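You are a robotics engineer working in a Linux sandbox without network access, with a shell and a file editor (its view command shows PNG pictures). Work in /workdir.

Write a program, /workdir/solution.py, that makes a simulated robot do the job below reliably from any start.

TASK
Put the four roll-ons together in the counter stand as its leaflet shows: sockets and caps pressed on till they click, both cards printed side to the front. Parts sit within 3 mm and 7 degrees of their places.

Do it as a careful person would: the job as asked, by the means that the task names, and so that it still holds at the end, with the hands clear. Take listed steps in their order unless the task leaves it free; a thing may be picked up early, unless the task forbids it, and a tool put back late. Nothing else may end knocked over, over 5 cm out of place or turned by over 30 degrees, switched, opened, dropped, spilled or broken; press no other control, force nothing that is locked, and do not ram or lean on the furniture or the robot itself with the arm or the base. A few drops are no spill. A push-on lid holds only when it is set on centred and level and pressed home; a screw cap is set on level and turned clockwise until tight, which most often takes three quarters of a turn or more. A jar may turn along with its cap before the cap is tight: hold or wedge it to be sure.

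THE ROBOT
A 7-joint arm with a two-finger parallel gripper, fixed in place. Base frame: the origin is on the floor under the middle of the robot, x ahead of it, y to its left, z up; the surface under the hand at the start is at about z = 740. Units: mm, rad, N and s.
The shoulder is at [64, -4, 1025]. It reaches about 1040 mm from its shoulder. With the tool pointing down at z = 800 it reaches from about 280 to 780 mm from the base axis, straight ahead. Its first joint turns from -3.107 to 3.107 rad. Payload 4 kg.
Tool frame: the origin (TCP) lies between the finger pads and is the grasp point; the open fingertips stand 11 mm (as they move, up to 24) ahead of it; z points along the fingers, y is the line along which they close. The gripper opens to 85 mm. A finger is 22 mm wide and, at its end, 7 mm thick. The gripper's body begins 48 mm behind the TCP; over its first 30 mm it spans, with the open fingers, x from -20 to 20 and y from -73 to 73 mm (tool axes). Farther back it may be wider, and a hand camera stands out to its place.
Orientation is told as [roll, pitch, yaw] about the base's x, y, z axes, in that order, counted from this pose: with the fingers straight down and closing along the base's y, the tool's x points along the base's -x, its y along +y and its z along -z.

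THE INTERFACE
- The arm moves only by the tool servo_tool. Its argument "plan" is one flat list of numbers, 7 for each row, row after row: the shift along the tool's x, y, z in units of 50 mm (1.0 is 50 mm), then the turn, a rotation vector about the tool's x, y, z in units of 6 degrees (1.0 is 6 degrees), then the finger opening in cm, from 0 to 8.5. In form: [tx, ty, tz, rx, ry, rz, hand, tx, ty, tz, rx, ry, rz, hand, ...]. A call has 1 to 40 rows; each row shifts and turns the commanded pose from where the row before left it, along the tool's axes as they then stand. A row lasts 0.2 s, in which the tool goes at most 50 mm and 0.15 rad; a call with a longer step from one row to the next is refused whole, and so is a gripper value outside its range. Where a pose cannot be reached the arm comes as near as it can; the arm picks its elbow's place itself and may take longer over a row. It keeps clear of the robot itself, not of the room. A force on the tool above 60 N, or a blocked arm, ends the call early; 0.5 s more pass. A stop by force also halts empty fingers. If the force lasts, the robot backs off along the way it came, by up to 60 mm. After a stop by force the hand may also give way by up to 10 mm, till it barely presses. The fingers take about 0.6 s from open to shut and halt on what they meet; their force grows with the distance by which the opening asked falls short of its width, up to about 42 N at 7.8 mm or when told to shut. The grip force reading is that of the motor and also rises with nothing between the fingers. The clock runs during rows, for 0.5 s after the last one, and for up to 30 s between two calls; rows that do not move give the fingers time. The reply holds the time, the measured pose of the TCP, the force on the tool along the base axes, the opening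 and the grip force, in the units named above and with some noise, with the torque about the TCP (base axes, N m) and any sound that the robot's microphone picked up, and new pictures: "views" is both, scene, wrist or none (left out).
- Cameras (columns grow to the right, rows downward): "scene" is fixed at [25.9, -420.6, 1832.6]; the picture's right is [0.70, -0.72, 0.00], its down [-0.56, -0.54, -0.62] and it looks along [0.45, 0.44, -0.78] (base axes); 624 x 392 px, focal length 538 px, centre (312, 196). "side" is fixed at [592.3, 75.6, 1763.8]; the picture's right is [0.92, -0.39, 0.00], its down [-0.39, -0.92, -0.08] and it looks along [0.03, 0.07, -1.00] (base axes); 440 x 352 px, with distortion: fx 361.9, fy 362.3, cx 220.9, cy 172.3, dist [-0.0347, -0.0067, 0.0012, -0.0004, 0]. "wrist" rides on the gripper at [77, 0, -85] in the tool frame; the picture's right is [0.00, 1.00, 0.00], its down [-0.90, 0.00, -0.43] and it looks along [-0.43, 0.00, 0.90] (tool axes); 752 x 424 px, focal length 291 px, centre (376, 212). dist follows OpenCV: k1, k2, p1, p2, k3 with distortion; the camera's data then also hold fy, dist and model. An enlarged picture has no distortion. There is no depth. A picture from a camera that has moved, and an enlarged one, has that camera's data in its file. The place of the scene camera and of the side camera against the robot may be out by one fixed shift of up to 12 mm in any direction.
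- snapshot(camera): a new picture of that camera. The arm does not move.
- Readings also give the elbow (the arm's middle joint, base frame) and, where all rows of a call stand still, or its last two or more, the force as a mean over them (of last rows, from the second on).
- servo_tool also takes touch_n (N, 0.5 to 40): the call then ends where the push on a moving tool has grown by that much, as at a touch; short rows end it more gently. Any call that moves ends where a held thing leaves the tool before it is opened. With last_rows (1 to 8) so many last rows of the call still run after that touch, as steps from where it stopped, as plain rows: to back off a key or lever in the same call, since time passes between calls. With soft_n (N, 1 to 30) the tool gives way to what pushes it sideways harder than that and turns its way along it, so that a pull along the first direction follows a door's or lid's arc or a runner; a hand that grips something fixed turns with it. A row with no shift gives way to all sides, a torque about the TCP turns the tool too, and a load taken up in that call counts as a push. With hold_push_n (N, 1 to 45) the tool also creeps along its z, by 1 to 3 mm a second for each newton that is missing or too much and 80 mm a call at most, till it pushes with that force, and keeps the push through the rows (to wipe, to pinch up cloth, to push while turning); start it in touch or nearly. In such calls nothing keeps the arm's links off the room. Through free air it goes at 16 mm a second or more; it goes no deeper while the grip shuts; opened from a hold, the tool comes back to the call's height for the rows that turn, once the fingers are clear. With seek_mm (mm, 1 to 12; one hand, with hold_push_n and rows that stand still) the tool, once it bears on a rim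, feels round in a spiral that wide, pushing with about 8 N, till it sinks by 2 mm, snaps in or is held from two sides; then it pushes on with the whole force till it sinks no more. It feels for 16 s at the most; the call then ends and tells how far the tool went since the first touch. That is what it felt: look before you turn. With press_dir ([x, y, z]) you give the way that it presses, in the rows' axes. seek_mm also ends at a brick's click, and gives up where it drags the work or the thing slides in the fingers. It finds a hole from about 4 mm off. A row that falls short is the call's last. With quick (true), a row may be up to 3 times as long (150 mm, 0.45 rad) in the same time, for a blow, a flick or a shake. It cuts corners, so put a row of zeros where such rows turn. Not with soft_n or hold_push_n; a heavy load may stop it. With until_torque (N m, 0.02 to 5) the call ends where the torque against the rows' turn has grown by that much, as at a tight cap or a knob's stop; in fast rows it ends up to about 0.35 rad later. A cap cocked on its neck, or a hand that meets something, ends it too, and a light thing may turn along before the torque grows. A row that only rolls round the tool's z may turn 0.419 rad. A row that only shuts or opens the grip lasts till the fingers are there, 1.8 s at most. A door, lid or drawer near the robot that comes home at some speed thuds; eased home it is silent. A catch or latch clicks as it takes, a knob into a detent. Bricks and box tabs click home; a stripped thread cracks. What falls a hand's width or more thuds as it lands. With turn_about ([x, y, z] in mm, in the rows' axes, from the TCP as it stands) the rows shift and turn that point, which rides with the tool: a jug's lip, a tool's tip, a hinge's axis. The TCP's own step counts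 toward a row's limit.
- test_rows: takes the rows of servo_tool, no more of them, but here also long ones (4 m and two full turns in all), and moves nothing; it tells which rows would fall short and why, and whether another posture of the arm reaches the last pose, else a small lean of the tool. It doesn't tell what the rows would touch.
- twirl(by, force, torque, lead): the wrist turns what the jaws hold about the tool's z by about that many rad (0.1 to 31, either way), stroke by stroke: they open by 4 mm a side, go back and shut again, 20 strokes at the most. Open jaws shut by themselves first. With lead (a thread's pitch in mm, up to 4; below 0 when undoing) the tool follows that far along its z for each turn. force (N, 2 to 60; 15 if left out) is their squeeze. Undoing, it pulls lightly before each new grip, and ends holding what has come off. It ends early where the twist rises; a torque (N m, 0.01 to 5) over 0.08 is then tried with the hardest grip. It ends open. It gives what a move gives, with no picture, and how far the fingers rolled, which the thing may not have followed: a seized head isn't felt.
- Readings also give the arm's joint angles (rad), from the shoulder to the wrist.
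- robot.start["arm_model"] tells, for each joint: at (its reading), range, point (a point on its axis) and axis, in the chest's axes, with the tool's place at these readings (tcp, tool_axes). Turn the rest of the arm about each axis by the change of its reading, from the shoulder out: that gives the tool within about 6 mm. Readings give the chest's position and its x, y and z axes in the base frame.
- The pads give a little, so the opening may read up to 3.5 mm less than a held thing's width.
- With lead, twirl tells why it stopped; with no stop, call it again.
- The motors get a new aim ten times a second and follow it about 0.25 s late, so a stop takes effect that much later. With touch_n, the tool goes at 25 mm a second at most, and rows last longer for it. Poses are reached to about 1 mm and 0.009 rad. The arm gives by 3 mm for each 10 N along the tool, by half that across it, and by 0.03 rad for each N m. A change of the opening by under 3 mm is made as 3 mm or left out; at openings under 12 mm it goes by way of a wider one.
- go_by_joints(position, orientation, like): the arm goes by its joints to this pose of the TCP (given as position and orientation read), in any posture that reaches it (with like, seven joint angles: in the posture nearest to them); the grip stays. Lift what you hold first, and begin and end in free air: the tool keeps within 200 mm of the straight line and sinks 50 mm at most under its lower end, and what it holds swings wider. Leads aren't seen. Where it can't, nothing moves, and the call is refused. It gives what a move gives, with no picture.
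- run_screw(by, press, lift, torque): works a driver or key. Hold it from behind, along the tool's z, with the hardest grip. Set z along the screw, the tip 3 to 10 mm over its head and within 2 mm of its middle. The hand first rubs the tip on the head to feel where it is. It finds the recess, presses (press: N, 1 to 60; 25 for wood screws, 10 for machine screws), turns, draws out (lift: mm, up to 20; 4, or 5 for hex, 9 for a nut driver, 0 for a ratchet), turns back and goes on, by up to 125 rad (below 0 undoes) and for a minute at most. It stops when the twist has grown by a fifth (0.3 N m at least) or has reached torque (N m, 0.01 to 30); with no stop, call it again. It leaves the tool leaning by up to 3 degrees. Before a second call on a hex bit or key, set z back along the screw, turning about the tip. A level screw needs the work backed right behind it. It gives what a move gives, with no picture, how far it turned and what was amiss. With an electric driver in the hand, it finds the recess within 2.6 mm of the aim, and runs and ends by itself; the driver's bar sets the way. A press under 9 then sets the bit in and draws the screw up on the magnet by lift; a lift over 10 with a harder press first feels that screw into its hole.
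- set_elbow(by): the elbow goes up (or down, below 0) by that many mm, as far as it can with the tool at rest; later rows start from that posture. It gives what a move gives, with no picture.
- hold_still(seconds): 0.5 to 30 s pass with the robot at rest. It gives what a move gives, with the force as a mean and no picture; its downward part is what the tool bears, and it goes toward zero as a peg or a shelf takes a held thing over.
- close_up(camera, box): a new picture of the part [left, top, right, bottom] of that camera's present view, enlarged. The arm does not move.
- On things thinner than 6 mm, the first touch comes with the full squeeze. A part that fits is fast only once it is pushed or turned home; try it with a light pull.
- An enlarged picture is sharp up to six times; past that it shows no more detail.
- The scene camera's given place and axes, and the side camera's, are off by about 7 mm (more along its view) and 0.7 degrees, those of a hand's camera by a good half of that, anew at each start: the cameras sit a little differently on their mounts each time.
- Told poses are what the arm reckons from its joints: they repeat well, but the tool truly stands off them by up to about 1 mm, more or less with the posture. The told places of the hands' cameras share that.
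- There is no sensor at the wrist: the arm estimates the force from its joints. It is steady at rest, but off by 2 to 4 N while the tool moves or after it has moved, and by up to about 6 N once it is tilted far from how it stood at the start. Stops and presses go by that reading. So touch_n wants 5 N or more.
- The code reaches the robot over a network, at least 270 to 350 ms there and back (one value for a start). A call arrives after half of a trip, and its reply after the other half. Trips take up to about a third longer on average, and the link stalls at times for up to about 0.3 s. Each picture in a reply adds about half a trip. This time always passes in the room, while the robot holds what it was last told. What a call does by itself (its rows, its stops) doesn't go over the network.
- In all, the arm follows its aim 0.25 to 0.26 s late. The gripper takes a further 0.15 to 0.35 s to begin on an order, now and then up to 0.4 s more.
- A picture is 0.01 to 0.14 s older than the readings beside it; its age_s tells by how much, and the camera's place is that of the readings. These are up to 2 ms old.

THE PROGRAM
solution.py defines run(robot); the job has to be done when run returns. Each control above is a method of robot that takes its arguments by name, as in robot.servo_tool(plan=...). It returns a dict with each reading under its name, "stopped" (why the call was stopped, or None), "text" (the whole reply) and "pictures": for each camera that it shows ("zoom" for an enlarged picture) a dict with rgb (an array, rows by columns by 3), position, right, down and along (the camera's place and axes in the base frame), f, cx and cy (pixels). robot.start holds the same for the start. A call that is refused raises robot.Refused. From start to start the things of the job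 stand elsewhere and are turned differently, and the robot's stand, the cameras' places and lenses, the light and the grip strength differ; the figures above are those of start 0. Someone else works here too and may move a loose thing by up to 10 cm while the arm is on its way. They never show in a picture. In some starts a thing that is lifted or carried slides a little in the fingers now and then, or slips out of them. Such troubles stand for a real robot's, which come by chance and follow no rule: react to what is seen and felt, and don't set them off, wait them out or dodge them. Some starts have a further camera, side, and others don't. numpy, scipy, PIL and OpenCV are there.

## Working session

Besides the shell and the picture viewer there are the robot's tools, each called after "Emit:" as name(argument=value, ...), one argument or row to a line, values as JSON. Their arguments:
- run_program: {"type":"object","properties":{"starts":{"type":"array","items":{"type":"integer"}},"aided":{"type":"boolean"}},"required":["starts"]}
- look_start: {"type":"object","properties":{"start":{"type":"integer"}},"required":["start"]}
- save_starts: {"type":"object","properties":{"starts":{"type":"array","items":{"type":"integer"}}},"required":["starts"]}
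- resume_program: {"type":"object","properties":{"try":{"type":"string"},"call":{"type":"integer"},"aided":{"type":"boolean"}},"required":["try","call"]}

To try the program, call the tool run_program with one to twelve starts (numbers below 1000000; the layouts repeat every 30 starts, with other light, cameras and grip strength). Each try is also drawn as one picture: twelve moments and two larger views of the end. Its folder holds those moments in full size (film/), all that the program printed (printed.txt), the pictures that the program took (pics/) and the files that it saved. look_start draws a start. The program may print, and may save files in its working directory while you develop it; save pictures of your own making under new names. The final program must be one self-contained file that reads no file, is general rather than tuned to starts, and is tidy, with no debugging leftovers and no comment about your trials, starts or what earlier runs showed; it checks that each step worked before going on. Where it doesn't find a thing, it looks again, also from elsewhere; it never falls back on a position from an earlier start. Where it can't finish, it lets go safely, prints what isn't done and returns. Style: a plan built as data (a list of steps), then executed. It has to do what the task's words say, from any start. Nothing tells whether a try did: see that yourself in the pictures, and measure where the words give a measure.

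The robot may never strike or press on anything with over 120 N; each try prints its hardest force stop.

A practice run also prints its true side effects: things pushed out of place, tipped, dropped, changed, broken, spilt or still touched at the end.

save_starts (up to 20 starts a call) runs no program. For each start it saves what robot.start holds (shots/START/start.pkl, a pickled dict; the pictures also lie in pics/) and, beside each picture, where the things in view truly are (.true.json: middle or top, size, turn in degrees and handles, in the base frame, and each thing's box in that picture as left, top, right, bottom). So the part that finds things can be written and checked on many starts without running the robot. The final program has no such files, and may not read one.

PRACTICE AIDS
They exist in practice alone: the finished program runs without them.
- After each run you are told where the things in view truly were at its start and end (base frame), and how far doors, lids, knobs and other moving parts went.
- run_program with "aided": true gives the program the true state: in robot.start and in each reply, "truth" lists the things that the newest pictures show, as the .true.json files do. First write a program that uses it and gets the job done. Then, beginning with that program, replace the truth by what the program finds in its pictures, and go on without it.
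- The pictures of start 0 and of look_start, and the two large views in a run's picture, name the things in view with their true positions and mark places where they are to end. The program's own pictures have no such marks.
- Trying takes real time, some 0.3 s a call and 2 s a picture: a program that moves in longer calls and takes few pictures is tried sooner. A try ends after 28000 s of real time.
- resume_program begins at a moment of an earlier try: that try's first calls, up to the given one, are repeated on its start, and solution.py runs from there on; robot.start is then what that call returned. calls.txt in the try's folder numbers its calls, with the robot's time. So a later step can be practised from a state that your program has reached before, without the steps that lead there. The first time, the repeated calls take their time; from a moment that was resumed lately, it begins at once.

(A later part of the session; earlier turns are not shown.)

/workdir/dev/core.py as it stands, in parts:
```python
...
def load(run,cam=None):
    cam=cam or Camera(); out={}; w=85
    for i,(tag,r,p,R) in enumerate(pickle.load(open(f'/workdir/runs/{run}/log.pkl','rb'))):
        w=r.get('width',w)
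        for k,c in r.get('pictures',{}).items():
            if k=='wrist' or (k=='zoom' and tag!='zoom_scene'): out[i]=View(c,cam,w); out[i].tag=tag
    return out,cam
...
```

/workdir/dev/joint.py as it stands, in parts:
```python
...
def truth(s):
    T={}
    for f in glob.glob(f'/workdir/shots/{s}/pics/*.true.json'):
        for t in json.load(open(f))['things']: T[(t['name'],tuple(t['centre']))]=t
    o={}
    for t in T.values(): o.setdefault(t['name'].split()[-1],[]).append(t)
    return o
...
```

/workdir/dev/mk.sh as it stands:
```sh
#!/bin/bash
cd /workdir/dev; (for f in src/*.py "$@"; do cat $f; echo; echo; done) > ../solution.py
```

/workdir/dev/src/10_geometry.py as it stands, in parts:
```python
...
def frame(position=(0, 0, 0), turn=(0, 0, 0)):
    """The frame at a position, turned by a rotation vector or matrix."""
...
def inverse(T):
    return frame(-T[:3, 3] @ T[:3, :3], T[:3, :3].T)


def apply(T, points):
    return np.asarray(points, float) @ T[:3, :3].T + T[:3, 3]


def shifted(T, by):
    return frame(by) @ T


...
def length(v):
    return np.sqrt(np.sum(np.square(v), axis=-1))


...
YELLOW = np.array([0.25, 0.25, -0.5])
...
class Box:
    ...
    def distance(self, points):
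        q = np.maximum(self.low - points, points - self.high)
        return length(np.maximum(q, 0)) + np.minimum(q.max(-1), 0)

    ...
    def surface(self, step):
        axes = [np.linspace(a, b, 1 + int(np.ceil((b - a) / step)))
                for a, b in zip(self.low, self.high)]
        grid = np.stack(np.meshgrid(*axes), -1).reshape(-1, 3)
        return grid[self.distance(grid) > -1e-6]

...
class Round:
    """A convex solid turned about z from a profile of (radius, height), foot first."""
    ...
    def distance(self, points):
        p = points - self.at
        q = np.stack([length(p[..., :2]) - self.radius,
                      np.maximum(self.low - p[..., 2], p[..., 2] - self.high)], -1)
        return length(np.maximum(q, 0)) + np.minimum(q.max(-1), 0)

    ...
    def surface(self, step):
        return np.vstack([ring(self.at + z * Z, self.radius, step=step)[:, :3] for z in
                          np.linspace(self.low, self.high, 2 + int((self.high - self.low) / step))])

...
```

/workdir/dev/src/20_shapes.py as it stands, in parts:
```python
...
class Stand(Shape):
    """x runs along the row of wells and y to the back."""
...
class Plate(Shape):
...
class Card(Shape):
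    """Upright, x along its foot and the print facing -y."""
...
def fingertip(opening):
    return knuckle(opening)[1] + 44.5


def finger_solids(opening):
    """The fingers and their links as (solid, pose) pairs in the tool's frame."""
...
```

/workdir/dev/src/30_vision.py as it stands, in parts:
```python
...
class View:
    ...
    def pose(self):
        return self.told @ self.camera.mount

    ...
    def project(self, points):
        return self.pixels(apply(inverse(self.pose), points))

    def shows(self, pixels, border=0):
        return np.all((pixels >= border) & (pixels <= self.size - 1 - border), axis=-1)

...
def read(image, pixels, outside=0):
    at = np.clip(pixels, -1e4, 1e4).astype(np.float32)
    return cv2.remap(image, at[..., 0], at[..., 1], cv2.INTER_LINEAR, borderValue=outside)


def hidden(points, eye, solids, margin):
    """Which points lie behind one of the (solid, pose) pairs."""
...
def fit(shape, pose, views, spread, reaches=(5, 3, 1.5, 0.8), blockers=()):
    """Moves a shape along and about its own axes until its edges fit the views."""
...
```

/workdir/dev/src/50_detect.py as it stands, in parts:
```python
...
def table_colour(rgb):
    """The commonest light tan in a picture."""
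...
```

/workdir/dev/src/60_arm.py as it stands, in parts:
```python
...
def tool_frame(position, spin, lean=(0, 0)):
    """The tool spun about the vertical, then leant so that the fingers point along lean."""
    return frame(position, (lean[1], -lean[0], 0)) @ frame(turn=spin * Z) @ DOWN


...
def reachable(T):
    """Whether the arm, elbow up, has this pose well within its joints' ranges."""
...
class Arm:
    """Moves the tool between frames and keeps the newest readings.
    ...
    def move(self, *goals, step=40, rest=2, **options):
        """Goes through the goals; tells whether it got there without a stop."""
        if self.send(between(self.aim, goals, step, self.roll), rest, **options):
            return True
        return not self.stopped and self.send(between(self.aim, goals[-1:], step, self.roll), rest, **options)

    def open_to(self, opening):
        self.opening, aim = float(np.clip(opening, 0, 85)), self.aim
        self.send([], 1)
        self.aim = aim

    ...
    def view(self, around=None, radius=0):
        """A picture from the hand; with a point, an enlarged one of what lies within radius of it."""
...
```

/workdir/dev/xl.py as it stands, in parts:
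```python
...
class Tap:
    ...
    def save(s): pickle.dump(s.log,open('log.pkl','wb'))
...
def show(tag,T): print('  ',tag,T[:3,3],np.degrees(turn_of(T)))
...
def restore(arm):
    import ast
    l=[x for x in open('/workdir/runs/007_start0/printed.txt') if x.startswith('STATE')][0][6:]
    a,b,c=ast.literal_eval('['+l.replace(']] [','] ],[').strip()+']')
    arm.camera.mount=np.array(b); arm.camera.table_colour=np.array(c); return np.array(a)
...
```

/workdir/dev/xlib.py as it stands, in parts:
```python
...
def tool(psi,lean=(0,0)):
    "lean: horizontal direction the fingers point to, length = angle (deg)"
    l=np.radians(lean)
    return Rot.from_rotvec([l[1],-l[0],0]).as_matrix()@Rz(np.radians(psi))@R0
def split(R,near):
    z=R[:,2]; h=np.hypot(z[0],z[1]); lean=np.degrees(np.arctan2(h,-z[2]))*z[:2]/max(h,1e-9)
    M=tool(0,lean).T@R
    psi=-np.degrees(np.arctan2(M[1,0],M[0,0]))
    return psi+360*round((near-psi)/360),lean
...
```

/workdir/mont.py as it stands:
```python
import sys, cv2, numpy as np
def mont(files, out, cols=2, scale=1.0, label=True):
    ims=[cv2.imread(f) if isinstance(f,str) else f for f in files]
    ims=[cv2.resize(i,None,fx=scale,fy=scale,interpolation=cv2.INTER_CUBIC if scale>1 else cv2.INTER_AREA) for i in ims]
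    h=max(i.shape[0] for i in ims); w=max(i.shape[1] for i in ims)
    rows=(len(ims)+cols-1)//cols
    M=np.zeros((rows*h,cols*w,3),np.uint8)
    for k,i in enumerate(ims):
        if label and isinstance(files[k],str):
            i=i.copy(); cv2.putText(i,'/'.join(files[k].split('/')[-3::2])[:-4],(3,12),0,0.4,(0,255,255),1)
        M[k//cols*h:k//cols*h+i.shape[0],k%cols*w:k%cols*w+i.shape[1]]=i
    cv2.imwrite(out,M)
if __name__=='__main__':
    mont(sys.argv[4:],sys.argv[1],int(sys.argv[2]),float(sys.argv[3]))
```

Emit:
resume_program(
  try="runs/009_start0",
  call=111,
)

```text
start 0: the program ran to its end; ended at 305 s after 56 calls; force stops 0; side effects: none; picture: runs/011_start0/film.png
truly, at the start (base frame, mm): wooden counter stand middle [615.0, 120.0, 756.0], turned -90.0 degrees; green well plate middle [464.0, 150.0, 748.0], turned 65.0 degrees; green header card middle [678.0, 467.0, 810.0], turned 2.0 degrees; yellow ticket middle [544.0, 460.0, 768.0], turned 2.0 degrees; brown roll-on bottle middle [617.0, 369.0, 772.0], turned 122.0 degrees; white roller ball middle [510.0, -184.0, 752.0], turned 31.0 degrees; brown roll-on bottle middle [452.0, 400.0, 772.0], turned 119.0 degrees; white roller ball middle [771.0, -160.0, 752.0], turned -103.0 degrees; brown roll-on bottle middle [717.0, 382.0, 772.0], turned 1.0 degrees; white roller ball middle [712.0, 253.0, 752.0], turned -112.0 degrees; brown roll-on bottle middle [844.0, 378.0, 772.0], turned 86.0 degrees; white roller ball middle [724.0, 171.0, 752.0], turned -45.0 degrees; white ball socket middle [514.0, 373.0, 750.0], turned -82.0 degrees; orange cap middle [447.0, -140.0, 760.0], turned -120.0 degrees; white ball socket middle [534.0, 319.0, 750.0], turned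 29.0 degrees; orange cap middle [569.0, -140.0, 760.0], turned -81.0 degrees
truly, at the end (base frame, mm): wooden counter stand middle [615.0, 120.0, 756.0], turned -90.0 degrees; green well plate middle [616.0, 121.0, 764.0], turned 90.0 degrees; green header card middle [662.0, 121.0, 818.0], turned -90.0 degrees; yellow ticket middle [544.0, 460.0, 768.0], turned 2.0 degrees; brown roll-on bottle middle [616.0, 201.0, 788.0], turned -149.0 degrees; brown roll-on bottle middle [617.0, 149.0, 788.0], turned -153.0 degrees; white roller ball middle [771.0, -160.0, 752.0], turned -103.0 degrees; brown roll-on bottle middle [717.0, 382.0, 772.0], turned 1.0 degrees; white roller ball middle [712.0, 253.0, 752.0], turned -112.0 degrees; brown roll-on bottle middle [844.0, 378.0, 772.0], turned 86.0 degrees; white roller ball middle [724.0, 171.0, 752.0], turned -45.0 degrees; white ball socket middle [514.0, 373.0, 750.0], turned -82.0 degrees; orange cap middle [617.0, 149.0, 828.0], turned -30.0 degrees; orange cap middle [569.0, -140.0, 760.0], turned -81.0 degrees; white ball socket middle [614.0, 299.0, 750.0], turned -97.0 degrees; orange cap middle [629.0, -128.0, 760.0], turned -91.0 degrees
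1 servo  210.4 [616.4, 149.2, 946.2] [0.007, 0.01, -1.571] F [0.3, -1.2, 2.4] w 52.7 0.2  
2 servo  211.9 [616.3, 149.2, 946.0] [0.005, 0.01, -1.571] F [0.2, -1.2, 2.4] w 24.8 0.0  
True True
3 servo  216.6 [670.2, 468.3, 913.2] [0.051, 0.497, -3.08] F [0.0, -1.0, 1.0] w 24.8 0.0  
   header 0.97 [676.66 464.28 747.86] [-2.   -0.02  1.92]
5 servo {'touch_n': 8} 220.3 [668.4, 468.0, 872.9] [0.038, 0.497, -3.087] F [1.5, 1.2, 3.9] w 24.8 0.1  
6 servo  221.9 [668.5, 467.8, 873.2] [0.04, 0.497, -3.087] F [1.5, 0.9, 3.9] w 2.7 36.7  
8 servo  224.7 [668.8, 469.8, 912.8] [0.038, 0.497, -3.087] F [0.3, 1.3, 1.4] w 2.7 36.6  
9 servo  227.2 [568.6, 370.1, 1012.8] [0.038, 0.499, -3.088] F [1.2, 0.0, 1.6] w 2.7 36.0  
   in hand 0.92 117 [ 0.24 -0.08 -1.32] [ 0.14  0.37 -0.22]
11 servo  232.7 [658.1, 128.8, 902.9] [0.0, 0.503, 1.573] F [-0.1, -0.2, 1.2] w 2.7 36.3  
   in hand 0.97 115 [-0.31 -0.42  0.63] [-0.07  0.    0.35]
   stand 0.79 198 [0.   0.59 0.  ] [ 0.    0.   -0.09]
   off [-0.42 -1.05  5.63] [0.09 0.07 0.21]
   off -3 0 [-3.25 -0.02 -2.18] [ 0.09  0.13 -0.2 ]
   off -2 0 [ -0.64   0.22 -15.6 ] [ 0.29 -0.33 -0.2 ]
   off -1.5 0 [ -0.79   0.05 -15.52] [-0.11 -0.22 -0.13]
   off -1 0 [ -0.69   0.08 -15.52] [-0.01 -0.22 -0.08]
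   off -0.5 0 [  0.21  -0.12 -15.72] [-0.01 -0.22 -0.08]
   off 0 0 [  0.61  -0.12 -15.62] [-0.01 -0.22 -0.08]
   off 0.5 0 [  0.21   0.03 -15.72] [ 0.09 -0.22  0.09]
   off 1 0 [  1.06  -0.02 -15.64] [-0.16 -0.1   0.12]
   off 1.5 0 [  1.18  -0.6  -15.17] [-0.01  0.07  0.04]
   off 2 0 [  1.17   0.22 -14.8 ] [-0.01  0.3   0.15]
   off 3 0 [ 2.3   0.   -1.46] [-0.01  0.01  0.04]
   off 0 -2 [ 0.6  -1.47 -1.46] [0.09 0.01 0.09]
   off 0 2 [  0.35   1.16 -15.64] [ 0.19 -0.1   0.15]
   off 0 0 [ -0.55   0.92 -15.64] [ 0.09 -0.1   0.03]
   in hand 0.96 114 [-0.75 -0.19  0.14] [-0.1   0.44 -0.03]
```

```bash
cd /workdir && cat runs/011_start0/printed.txt | cut -c1-200 | head -16; tail -1 runs/011_start0/calls.txt
```

```text
1 servo  210.4 [616.4, 149.2, 946.2] [0.007, 0.01, -1.571] F [0.3, -1.2, 2.4] w 52.7 0.2  
2 servo  211.9 [616.3, 149.2, 946.0] [0.005, 0.01, -1.571] F [0.2, -1.2, 2.4] w 24.8 0.0  
True True
3 servo  216.6 [670.2, 468.3, 913.2] [0.051, 0.497, -3.08] F [0.0, -1.0, 1.0] w 24.8 0.0  
   header 0.97 [676.66 464.28 747.86] [-2.   -0.02  1.92]
5 servo {'touch_n': 8} 220.3 [668.4, 468.0, 872.9] [0.038, 0.497, -3.087] F [1.5, 1.2, 3.9] w 24.8 0.1  
6 servo  221.9 [668.5, 467.8, 873.2] [0.04, 0.497, -3.087] F [1.5, 0.9, 3.9] w 2.7 36.7  
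8 servo  224.7 [668.8, 469.8, 912.8] [0.038, 0.497, -3.087] F [0.3, 1.3, 1.4] w 2.7 36.6  
9 servo  227.2 [568.6, 370.1, 1012.8] [0.038, 0.499, -3.088] F [1.2, 0.0, 1.6] w 2.7 36.0  
   in hand 0.92 117 [ 0.24 -0.08 -1.32] [ 0.14  0.37 -0.22]
11 servo  232.7 [658.1, 128.8, 902.9] [0.0, 0.503, 1.573] F [-0.1, -0.2, 1.2] w 2.7 36.3  
   in hand 0.97 115 [-0.31 -0.42  0.63] [-0.07  0.    0.35]
   stand 0.79 198 [0.   0.59 0.  ] [ 0.    0.   -0.09]
   off [-0.42 -1.05  5.63] [0.09 0.07 0.21]
   off -3 0 [-3.25 -0.02 -2.18] [ 0.09  0.13 -0.2 ]
   off -2 0 [ -0.64   0.22 -15.6 ] [ 0.29 -0.33 -0.2 ]
167 304.2 s snapshot
```

```bash
cd /workdir/dev
cat > t1.py <<'E'
from core import *
S=[(Round([(18.6,16),(18.6,108)],(x,0,0))) for x in Plate.wells]
for depth in (8,12):
  for lean in (0,4,6,8,10,12):
    out=[]
    for op in (3,13):
      for ins in (5,10):
        card=frame((0,-46,26),np.radians(lean)*X)@frame(-ins*Z)
        T=card@frame((0,0,40-depth+fingertip(3)))@tool_frame((0,0,0),-np.pi)
        pts=np.vstack([apply(T@P,s.surface(2)) for s,P in finger_solids(op)])
        out.append(min(s.distance(pts).min() for s in S))
    print(depth,lean,np.array(out))
E
python3 t1.py
cat > e5.py <<'E'
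def run(robot):
    robot=Tap(robot); arm=Arm(robot); st=restore(arm)
    try:
        arm.open_to(20)
        H=Card(30,40,YELLOW); h=frame((544,460,748),np.radians(2)*Z)
        grip=frame((0,0,40-10+fingertip(3)))@tool_frame((0,0,0),-np.pi)
        G=h@grip; print(reachable(G),reachable(shifted(G,50*Z)))
        arm.move(shifted(G,(0,-50,170)),shifted(G,30*Z)); v=arm.view(h[:3,3]+30*Z,45)
        f=fit(H,h,[v],(5,5,1,.05,.005,.05)); show('ticket %.2f'%f.share,f.pose); h=f.pose; G=h@grip
        arm.move(G,touch_n=8,step=10); arm.open_to(0); held=inverse(arm.pose)@h; arm.view(h[:3,3]+30*Z,45)
        arm.move(shifted(arm.aim,(h[:3,2]*40)),step=10); arm.move(shifted(arm.aim,(-50,-100,100)),step=30)
        v=arm.view((arm.pose@held)[:3,3]+20*Z,45); f=fit(H,v.tool@held,[v],(2,1,2,.02,.03,.02),(3,1.5,.8,.5)); show('in hand %.2f %d'%(f.share,f.seen),inverse(v.tool@held)@f.pose); held=inverse(v.tool)@f.pose
        seat=st@frame((0,-45.5,26)); lean=seat@frame(turn=np.radians(9)*X); P=lean@inverse(held)
        arm.move(shifted(P,(-40,0,130)),P@frame(-5*Z),step=30); v=arm.view((arm.pose@held)[:3,3]+20*Z,55)
        f=fit(H,v.tool@held,[v],(2,1,2,.02,.03,.02),(3,1.5,.8,.5)); show('in hand %.2f %d'%(f.share,f.seen),inverse(v.tool@held)@f.pose); held=inverse(v.tool)@f.pose
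        f=fit(Stand(),st,[v],(1,1,0,0,0,.005),(2,1,.5)); show('stand %.2f %d'%(f.share,f.seen),inverse(st)@f.pose)
        show('off',inverse(seat)@arm.pose@held); P=lean@inverse(held)
        arm.move(P@frame(15*Z),touch_n=5,step=3); show('off',inverse(seat)@arm.pose@held)
        v=arm.view(seat[:3,3]+15*Z,55);f=fit(H,v.tool@held,[v],(2,1,2,.02,.03,.02),(3,1.5,.8,.5)); show('in hand %.2f %d'%(f.share,f.seen),inverse(v.tool@held)@f.pose)
        if (inverse(seat)@arm.pose@held)[2,3]<-3.5:
            arm.open_to(13); arm.move(arm.aim@frame(-20*Z),step=5); v=arm.view(seat[:3,3]+15*Z,55)
            f=fit(H,seat@frame(-10*Z),[v],(2,1,4,.1,.03,.02),(3,1.5,.8,.5)); show('ticket %.2f %d'%(f.share,f.seen),inverse(seat)@f.pose)
    finally: robot.save()
E
./mk.sh xl.py e5.py
```

```text
8 0 [-2.035 -3.572 -4.219 -4.915]
8 4 [ 1.256 -0.755 -1.315 -2.391]
8 6 [ 3.739  1.308  0.563 -0.598]
8 8 [6.335 3.745 2.646 1.249]
8 10 [9.013 6.338 4.891 3.668]
8 12 [11.619  9.017  7.263  6.189]
12 0 [-3.408 -4.502 -4.915 -5.424]
12 4 [-0.021 -1.706 -2.224 -3.585]
12 6 [ 1.77  -0.49  -0.526 -2.034]
12 8 [ 4.253  1.713  1.56  -0.167]
12 10 [6.856 4.225 4.    1.944]
12 12 [9.543 6.842 6.548 4.333]
```

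Emit:
resume_program(
  try="runs/011_start0",
  call=166,
)

```text
start 0: the program ran to its end; ended at 333 s after 16 calls; force stops 0; side effects: none; picture: runs/012_start0/film.png
truly, at the start (base frame, mm): wooden counter stand middle [615.0, 120.0, 756.0], turned -90.0 degrees; green well plate middle [464.0, 150.0, 748.0], turned 65.0 degrees; green header card middle [678.0, 467.0, 810.0], turned 2.0 degrees; yellow ticket middle [544.0, 460.0, 768.0], turned 2.0 degrees; brown roll-on bottle middle [617.0, 369.0, 772.0], turned 122.0 degrees; white roller ball middle [510.0, -184.0, 752.0], turned 31.0 degrees; brown roll-on bottle middle [452.0, 400.0, 772.0], turned 119.0 degrees; white roller ball middle [771.0, -160.0, 752.0], turned -103.0 degrees; brown roll-on bottle middle [717.0, 382.0, 772.0], turned 1.0 degrees; white roller ball middle [712.0, 253.0, 752.0], turned -112.0 degrees; brown roll-on bottle middle [844.0, 378.0, 772.0], turned 86.0 degrees; white roller ball middle [724.0, 171.0, 752.0], turned -45.0 degrees; white ball socket middle [514.0, 373.0, 750.0], turned -82.0 degrees; orange cap middle [447.0, -140.0, 760.0], turned -120.0 degrees; white ball socket middle [534.0, 319.0, 750.0], turned 29.0 degrees; orange cap middle [569.0, -140.0, 760.0], turned -81.0 degrees
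truly, at the end (base frame, mm): wooden counter stand middle [615.0, 120.0, 756.0], turned -90.0 degrees; green well plate middle [616.0, 121.0, 764.0], turned 90.0 degrees; green header card middle [662.0, 121.0, 818.0], turned -90.0 degrees; yellow ticket middle [567.0, 121.0, 776.0], turned -90.0 degrees; brown roll-on bottle middle [616.0, 201.0, 788.0], turned -149.0 degrees; brown roll-on bottle middle [617.0, 149.0, 788.0], turned -153.0 degrees; white roller ball middle [771.0, -160.0, 752.0], turned -103.0 degrees; brown roll-on bottle middle [717.0, 382.0, 772.0], turned 1.0 degrees; white roller ball middle [712.0, 253.0, 752.0], turned -112.0 degrees; brown roll-on bottle middle [844.0, 378.0, 772.0], turned 86.0 degrees; white roller ball middle [724.0, 171.0, 752.0], turned -45.0 degrees; white ball socket middle [514.0, 373.0, 750.0], turned -82.0 degrees; orange cap middle [617.0, 149.0, 828.0], turned -30.0 degrees; orange cap middle [569.0, -140.0, 760.0], turned -81.0 degrees; white ball socket middle [614.0, 299.0, 750.0], turned -97.0 degrees; orange cap middle [629.0, -128.0, 760.0], turned -91.0 degrees
1 servo  304.9 [659.8, 128.6, 931.1] [0.002, 0.506, 1.57] F [0.3, 0.4, -0.2] w 19.9 0.1  
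True True
2 servo  309.6 [543.6, 460.4, 833.2] [0.0, 0.002, -3.109] F [0.7, -0.7, 1.2] w 19.9 0.1  
   ticket 0.99 [544.1  459.94 747.67] [-0.13  0.    1.97]
4 servo {'touch_n': 8} 312.7 [543.6, 460.3, 802.7] [0.0, 0.002, -3.109] F [2.5, -0.8, 3.0] w 19.9 0.0  
5 servo  314.4 [543.7, 460.3, 802.9] [0.0, 0.002, -3.109] F [2.6, -0.8, 3.0] w 2.7 37.1  
7 servo  317.1 [543.9, 459.9, 843.3] [0.0, 0.002, -3.109] F [-0.2, 0.5, -0.3] w 2.7 36.6  
8 servo  319.4 [494.1, 359.7, 942.8] [0.0, 0.002, -3.109] F [2.0, -0.5, 2.1] w 2.7 37.0  
   in hand 0.97 100 [-0.55  0.36 -0.91] [-0.32  0.18 -0.63]
10 servo  324.8 [559.3, 119.7, 824.7] [-0.166, 0.005, 1.579] F [-0.7, -0.1, 1.4] w 2.7 36.4  
   in hand 0.98 98 [-0.23 -0.32  0.28] [0.08 0.32 0.32]
   stand 0.49 120 [0.5  0.06 0.  ] [ 0.    0.   -0.01]
   off [-0.21 -0.57  4.34] [9.15 0.4  0.39]
12 servo {'touch_n': 5} 327.8 [561.1, 120.0, 810.6] [-0.162, 0.007, 1.576] F [-0.3, -0.5, 2.6] w 3.1 37.0 stopped in row 7: the force on 
   off [-0.37  1.01 -9.79] [8.92 0.27 0.23]
   in hand 0.91 100 [ 0.11 -0.56  0.1 ] [-1.27  0.77 -0.64]
14 servo  330.2 [561.8, 119.2, 810.7] [-0.161, 0.007, 1.576] F [0.1, -0.3, 1.8] w 12.8 0.1  
15 servo  332.3 [558.9, 120.1, 830.8] [-0.161, 0.007, 1.576] F [-0.4, -0.4, -1.3] w 12.8 0.0  
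   ticket 0.42 204 [-2.55 -0.62 -6.32] [ 6.43 -1.2   0.6 ]
```

```bash
cd /workdir/runs/012_start0/pics; python3 ../../../mont.py ../../../v/a.png 3 0.55 $(ls *zoom.png | tail -6)
```

```text
(no output)
```

View /workdir/v/a.png

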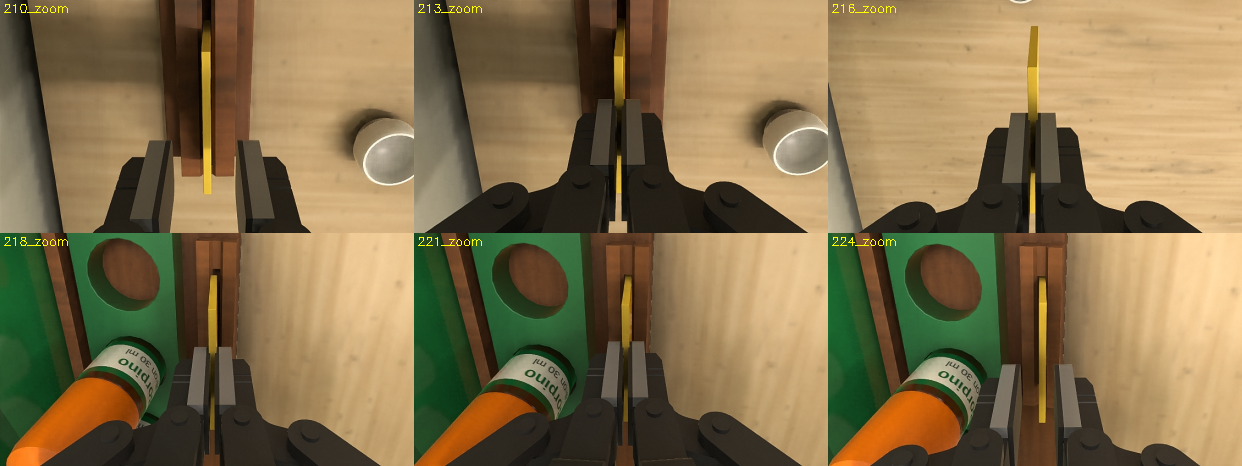

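```bash
cd /workdir/dev && tail -2 ../runs/012_start0/calls.txt && cat > e6.py <<'E'
def run(robot):
    robot=Tap(robot); arm=Arm(robot); st=restore(arm)
    try:
        arm.move(shifted(arm.aim,(-30,0,60))); arm.open_to(85); arm.view()
        print([t for t in robot.truth if t['name'].split()[-1] in ('ticket','card','stand','plate')])
        arm.move(tool_frame(st[:3,3]+(-120,0,110),-np.pi,(.9,0))); arm.view(); arm.view(st[:3,3]+(-46,0,36),50)
        print([t for t in robot.truth if t['name'].split()[-1] in ('ticket','card','stand','plate')])
        print(robot.set_elbow(by=-100)['elbow'], robot.set_elbow(by=400)['elbow'])
    finally: robot.save()
E
./mk.sh xl.py e6.py
```

```text
181 332.3 s servo_tool
182 332.7 s close_up
```

Emit:
resume_program(
  try="runs/012_start0",
  call=181,
  aided=true,
)

```text
start 0: the program ran to its end; ended at 350 s after 9 calls; force stops 0; side effects: none; picture: runs/013_start0/film.png
truly, at the start (base frame, mm): wooden counter stand middle [615.0, 120.0, 756.0], turned -90.0 degrees; green well plate middle [464.0, 150.0, 748.0], turned 65.0 degrees; green header card middle [678.0, 467.0, 810.0], turned 2.0 degrees; yellow ticket middle [544.0, 460.0, 768.0], turned 2.0 degrees; brown roll-on bottle middle [617.0, 369.0, 772.0], turned 122.0 degrees; white roller ball middle [510.0, -184.0, 752.0], turned 31.0 degrees; brown roll-on bottle middle [452.0, 400.0, 772.0], turned 119.0 degrees; white roller ball middle [771.0, -160.0, 752.0], turned -103.0 degrees; brown roll-on bottle middle [717.0, 382.0, 772.0], turned 1.0 degrees; white roller ball middle [712.0, 253.0, 752.0], turned -112.0 degrees; brown roll-on bottle middle [844.0, 378.0, 772.0], turned 86.0 degrees; white roller ball middle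 [724.0, 171.0, 752.0], turned -45.0 degrees; white ball socket middle [514.0, 373.0, 750.0], turned -82.0 degrees; orange cap middle [447.0, -140.0, 760.0], turned -120.0 degrees; white ball socket middle [534.0, 319.0, 750.0], turned 29.0 degrees; orange cap middle [569.0, -140.0, 760.0], turned -81.0 degrees
truly, at the end (base frame, mm): wooden counter stand middle [615.0, 120.0, 756.0], turned -90.0 degrees; green well plate middle [616.0, 121.0, 764.0], turned 90.0 degrees; green header card middle [662.0, 121.0, 818.0], turned -90.0 degrees; yellow ticket middle [567.0, 121.0, 776.0], turned -90.0 degrees; brown roll-on bottle middle [616.0, 201.0, 788.0], turned -149.0 degrees; brown roll-on bottle middle [617.0, 149.0, 788.0], turned -153.0 degrees; white roller ball middle [771.0, -160.0, 752.0], turned -103.0 degrees; brown roll-on bottle middle [717.0, 382.0, 772.0], turned 1.0 degrees; white roller ball middle [712.0, 253.0, 752.0], turned -112.0 degrees; brown roll-on bottle middle [844.0, 378.0, 772.0], turned 86.0 degrees; white ball socket middle [514.0, 373.0, 750.0], turned -82.0 degrees; orange cap middle [617.0, 149.0, 828.0], turned -30.0 degrees; orange cap middle [569.0, -140.0, 760.0], turned -81.0 degrees; white ball socket middle [614.0, 299.0, 750.0], turned -97.0 degrees; orange cap middle [629.0, -128.0, 760.0], turned -91.0 degrees; white ball socket middle [696.0, 318.0, 750.0], turned 178.0 degrees
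1 servo  334.0 [528.4, 120.0, 889.8] [-0.162, 0.007, 1.576] F [-0.3, -1.8, 1.2] w 12.8 0.2  
2 servo  336.0 [528.4, 120.0, 889.6] [-0.161, 0.007, 1.576] F [-0.5, -1.9, 1.2] w 85.3 0.0  
[{'name': 'wooden counter stand', 'centre': [615.0, 120.0, 756.0], 'size': [256.0, 112.0, 32.0], 'yaw': -90.0, 'tilt': 0, 'foot_top_z': [740.0, 772.0]}, {'name': 'green well plate', 'centre': [616.0, 121.0, 764.0], 'size': [252.0, 54.0, 16.0], 'yaw': 90.0, 'tilt': 0, 'foot_top_z': [756.0, 772.0]}, {'name': 'green header card', 'centre': [662.0, 121.0, 818.0], 'size': [180.0, 3.0, 125.0], 'yaw': -90.0, 'tilt': 1, 'foot_top_z': [756.0, 881.0]}, {'name': 'yellow ticket', 'centre': [567.0, 121.0, 776.0], 'size': [60.0, 3.0, 40.0], 'yaw': -90.0, 'tilt': 10, 'foot_top_z': [756.0, 796.0]}]
4 servo  344.6 [496.9, 122.1, 850.4] [-0.033, 0.876, 3.082] F [1.7, -0.4, 2.4] w 85.3 0.0  
5 servo  345.7 [497.0, 122.0, 850.6] [-0.033, 0.876, 3.08] F [1.7, -0.3, 2.4] w 85.3 0.0  {'out of reach, approached as far as the arm can': 'row 1 (row 1: joint 4 at its end (1 is at the shoulder); short by 6.0 mm and 0.052 rad)'}
[{'name': 'wooden counter stand', 'centre': [615.0, 120.0, 756.0], 'size': [256.0, 112.0, 32.0], 'yaw': -90.0, 'tilt': 0, 'foot_top_z': [740.0, 772.0]}, {'name': 'green well plate', 'centre': [616.0, 121.0, 764.0], 'size': [252.0, 54.0, 16.0], 'yaw': 90.0, 'tilt': 0, 'foot_top_z': [756.0, 772.0]}, {'name': 'green header card', 'centre': [662.0, 121.0, 818.0], 'size': [180.0, 3.0, 125.0], 'yaw': -90.0, 'tilt': 1, 'foot_top_z': [756.0, 881.0]}, {'name': 'yellow ticket', 'centre': [567.0, 121.0, 776.0], 'size': [60.0, 3.0, 40.0], 'yaw': -90.0, 'tilt': 10, 'foot_top_z': [756.0, 796.0]}]
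8 set_e {'by': -100} 348.1 [497.1, 122.0, 850.5] [-0.034, 0.876, 3.081] F [1.9, -0.9, 2.2] w 85.3 0.1  {'out of reach, approached as far as the arm can': 'row 1'}
9 set_e {'by': 400} 350.2 [497.0, 122.1, 850.1] [-0.031, 0.879, 3.089] F [1.5, 0.2, 0.1] w 85.3 0.1  {'out of reach, approached as far as the arm can': 'row 1'}
[463.2, -113.1, 1068.0] [422.1, -76.0, 1226.0]
```

```bash
cd /workdir/dev
cat > t2.py <<'E'
from joint import *
from collections import defaultdict
S=defaultdict(list)
for s in range(31,40):
    cam,st=pickle.load(open(f'cal{s}.pk','rb')); V,_=load(f'006_start{s}',cam); cam.table_colour=table_colour(V[1].rgb); T=truth(s)
    for i in (1,2,3,4,5,6,9,12):
        v=V[i]; c=v.colours; L=c.mean(2)+.02; F=np.dstack([(c[...,0]-c[...,1])/L,(c[...,2]-c[...,:2].mean(2))/L,L]).astype(np.float32)
        g=np.stack(np.meshgrid(*[np.linspace(-1,1,7)]*2),-1).reshape(-1,2); d=g[length(g)<=1]
        for k,pts in dict(cap=np.c_[d*14,np.full(len(d),20)],ball=np.c_[d*9,np.full(len(d),12.5)],socket=np.c_[d*12,np.full(len(d),14)],bottle=np.c_[d*12,np.full(len(d),60)],
              stand=np.c_[g*[120,50],np.full(len(g),16)],plate=np.c_[g[:,0]*120,np.sign(g[:,1]+.01)*23,np.full(len(g),16)],card=np.c_[g[:,0]*80,0*g[:,0],75+g[:,1]*45],ticket=np.c_[g[:,0]*26,0*g[:,0],32+g[:,1]*6]).items():
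            for t in T.get(k,[]):
                P=apply(frame((*t['centre'][:2],t['foot_top_z'][0]),np.radians(t['yaw'])*Z),pts); px=v.project(P)
                ok=v.shows(px,3)&~hidden(P,v.pose[:3,3],v.hand,5)
                if ok.any(): S[k].append(read(F,px[ok][None])[0])
        P=np.c_[np.random.uniform([230,st[1,3]-300],[300,st[1,3]+300],(200,2)),np.full(200,740)]; px=v.project(P); ok=v.shows(px,3)&~hidden(P,v.pose[:3,3],v.hand,5)
        if ok.any(): S['table'].append(read(F,px[ok][None])[0])
for k,a in S.items():
    a=np.vstack(a); print('%7s'%k,len(a),*[np.percentile(a[:,j],[2,10,50,90,98]).round(2) for j in range(3)])
E
python3 t2.py
```

```text
    cap 2196 [0.12 0.28 0.58 0.8  0.83] [-1.07 -1.   -0.75 -0.25 -0.08] [0.44 0.48 0.85 1.15 1.29]
   ball 4652 [-0.12 -0.12 -0.11 -0.07 -0.02] [0.06 0.2  0.28 0.33 0.35] [0.71 1.05 1.44 1.7  1.82]
 bottle 3386 [-0.11 -0.01  0.42  1.    1.12] [-0.92 -0.8  -0.29  0.14  0.35] [0.04 0.06 0.13 0.37 1.01]
  stand 2993 [0.23 0.25 0.29 0.34 0.46] [-0.57 -0.37 -0.27 -0.2  -0.16] [0.2  0.32 0.54 0.66 0.71]
  plate 1868 [-0.82 -0.78 -0.63 -0.47 -0.42] [0.08 0.12 0.17 0.23 0.24] [0.47 0.52 0.62 0.78 0.85]
   card 868 [-0.95 -0.89 -0.66 -0.19 -0.12] [-0.18 -0.12 -0.01  0.2   0.32] [0.41 0.45 0.55 0.96 1.46]
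 ticket 1153 [0.03 0.06 0.15 0.27 0.33] [-1.36 -1.29 -1.13 -0.7  -0.59] [0.57 0.62 0.75 0.91 0.98]
  table 3370 [-0.57 -0.02 -0.01  0.    0.01] [-0.05 -0.02  0.01  0.04  0.18] [0.29 0.91 1.08 1.2  1.26]
 socket 2564 [-0.12 -0.11 -0.11 -0.1  -0.09] [0.23 0.25 0.29 0.31 0.33] [0.65 0.76 0.98 1.24 1.42]
```

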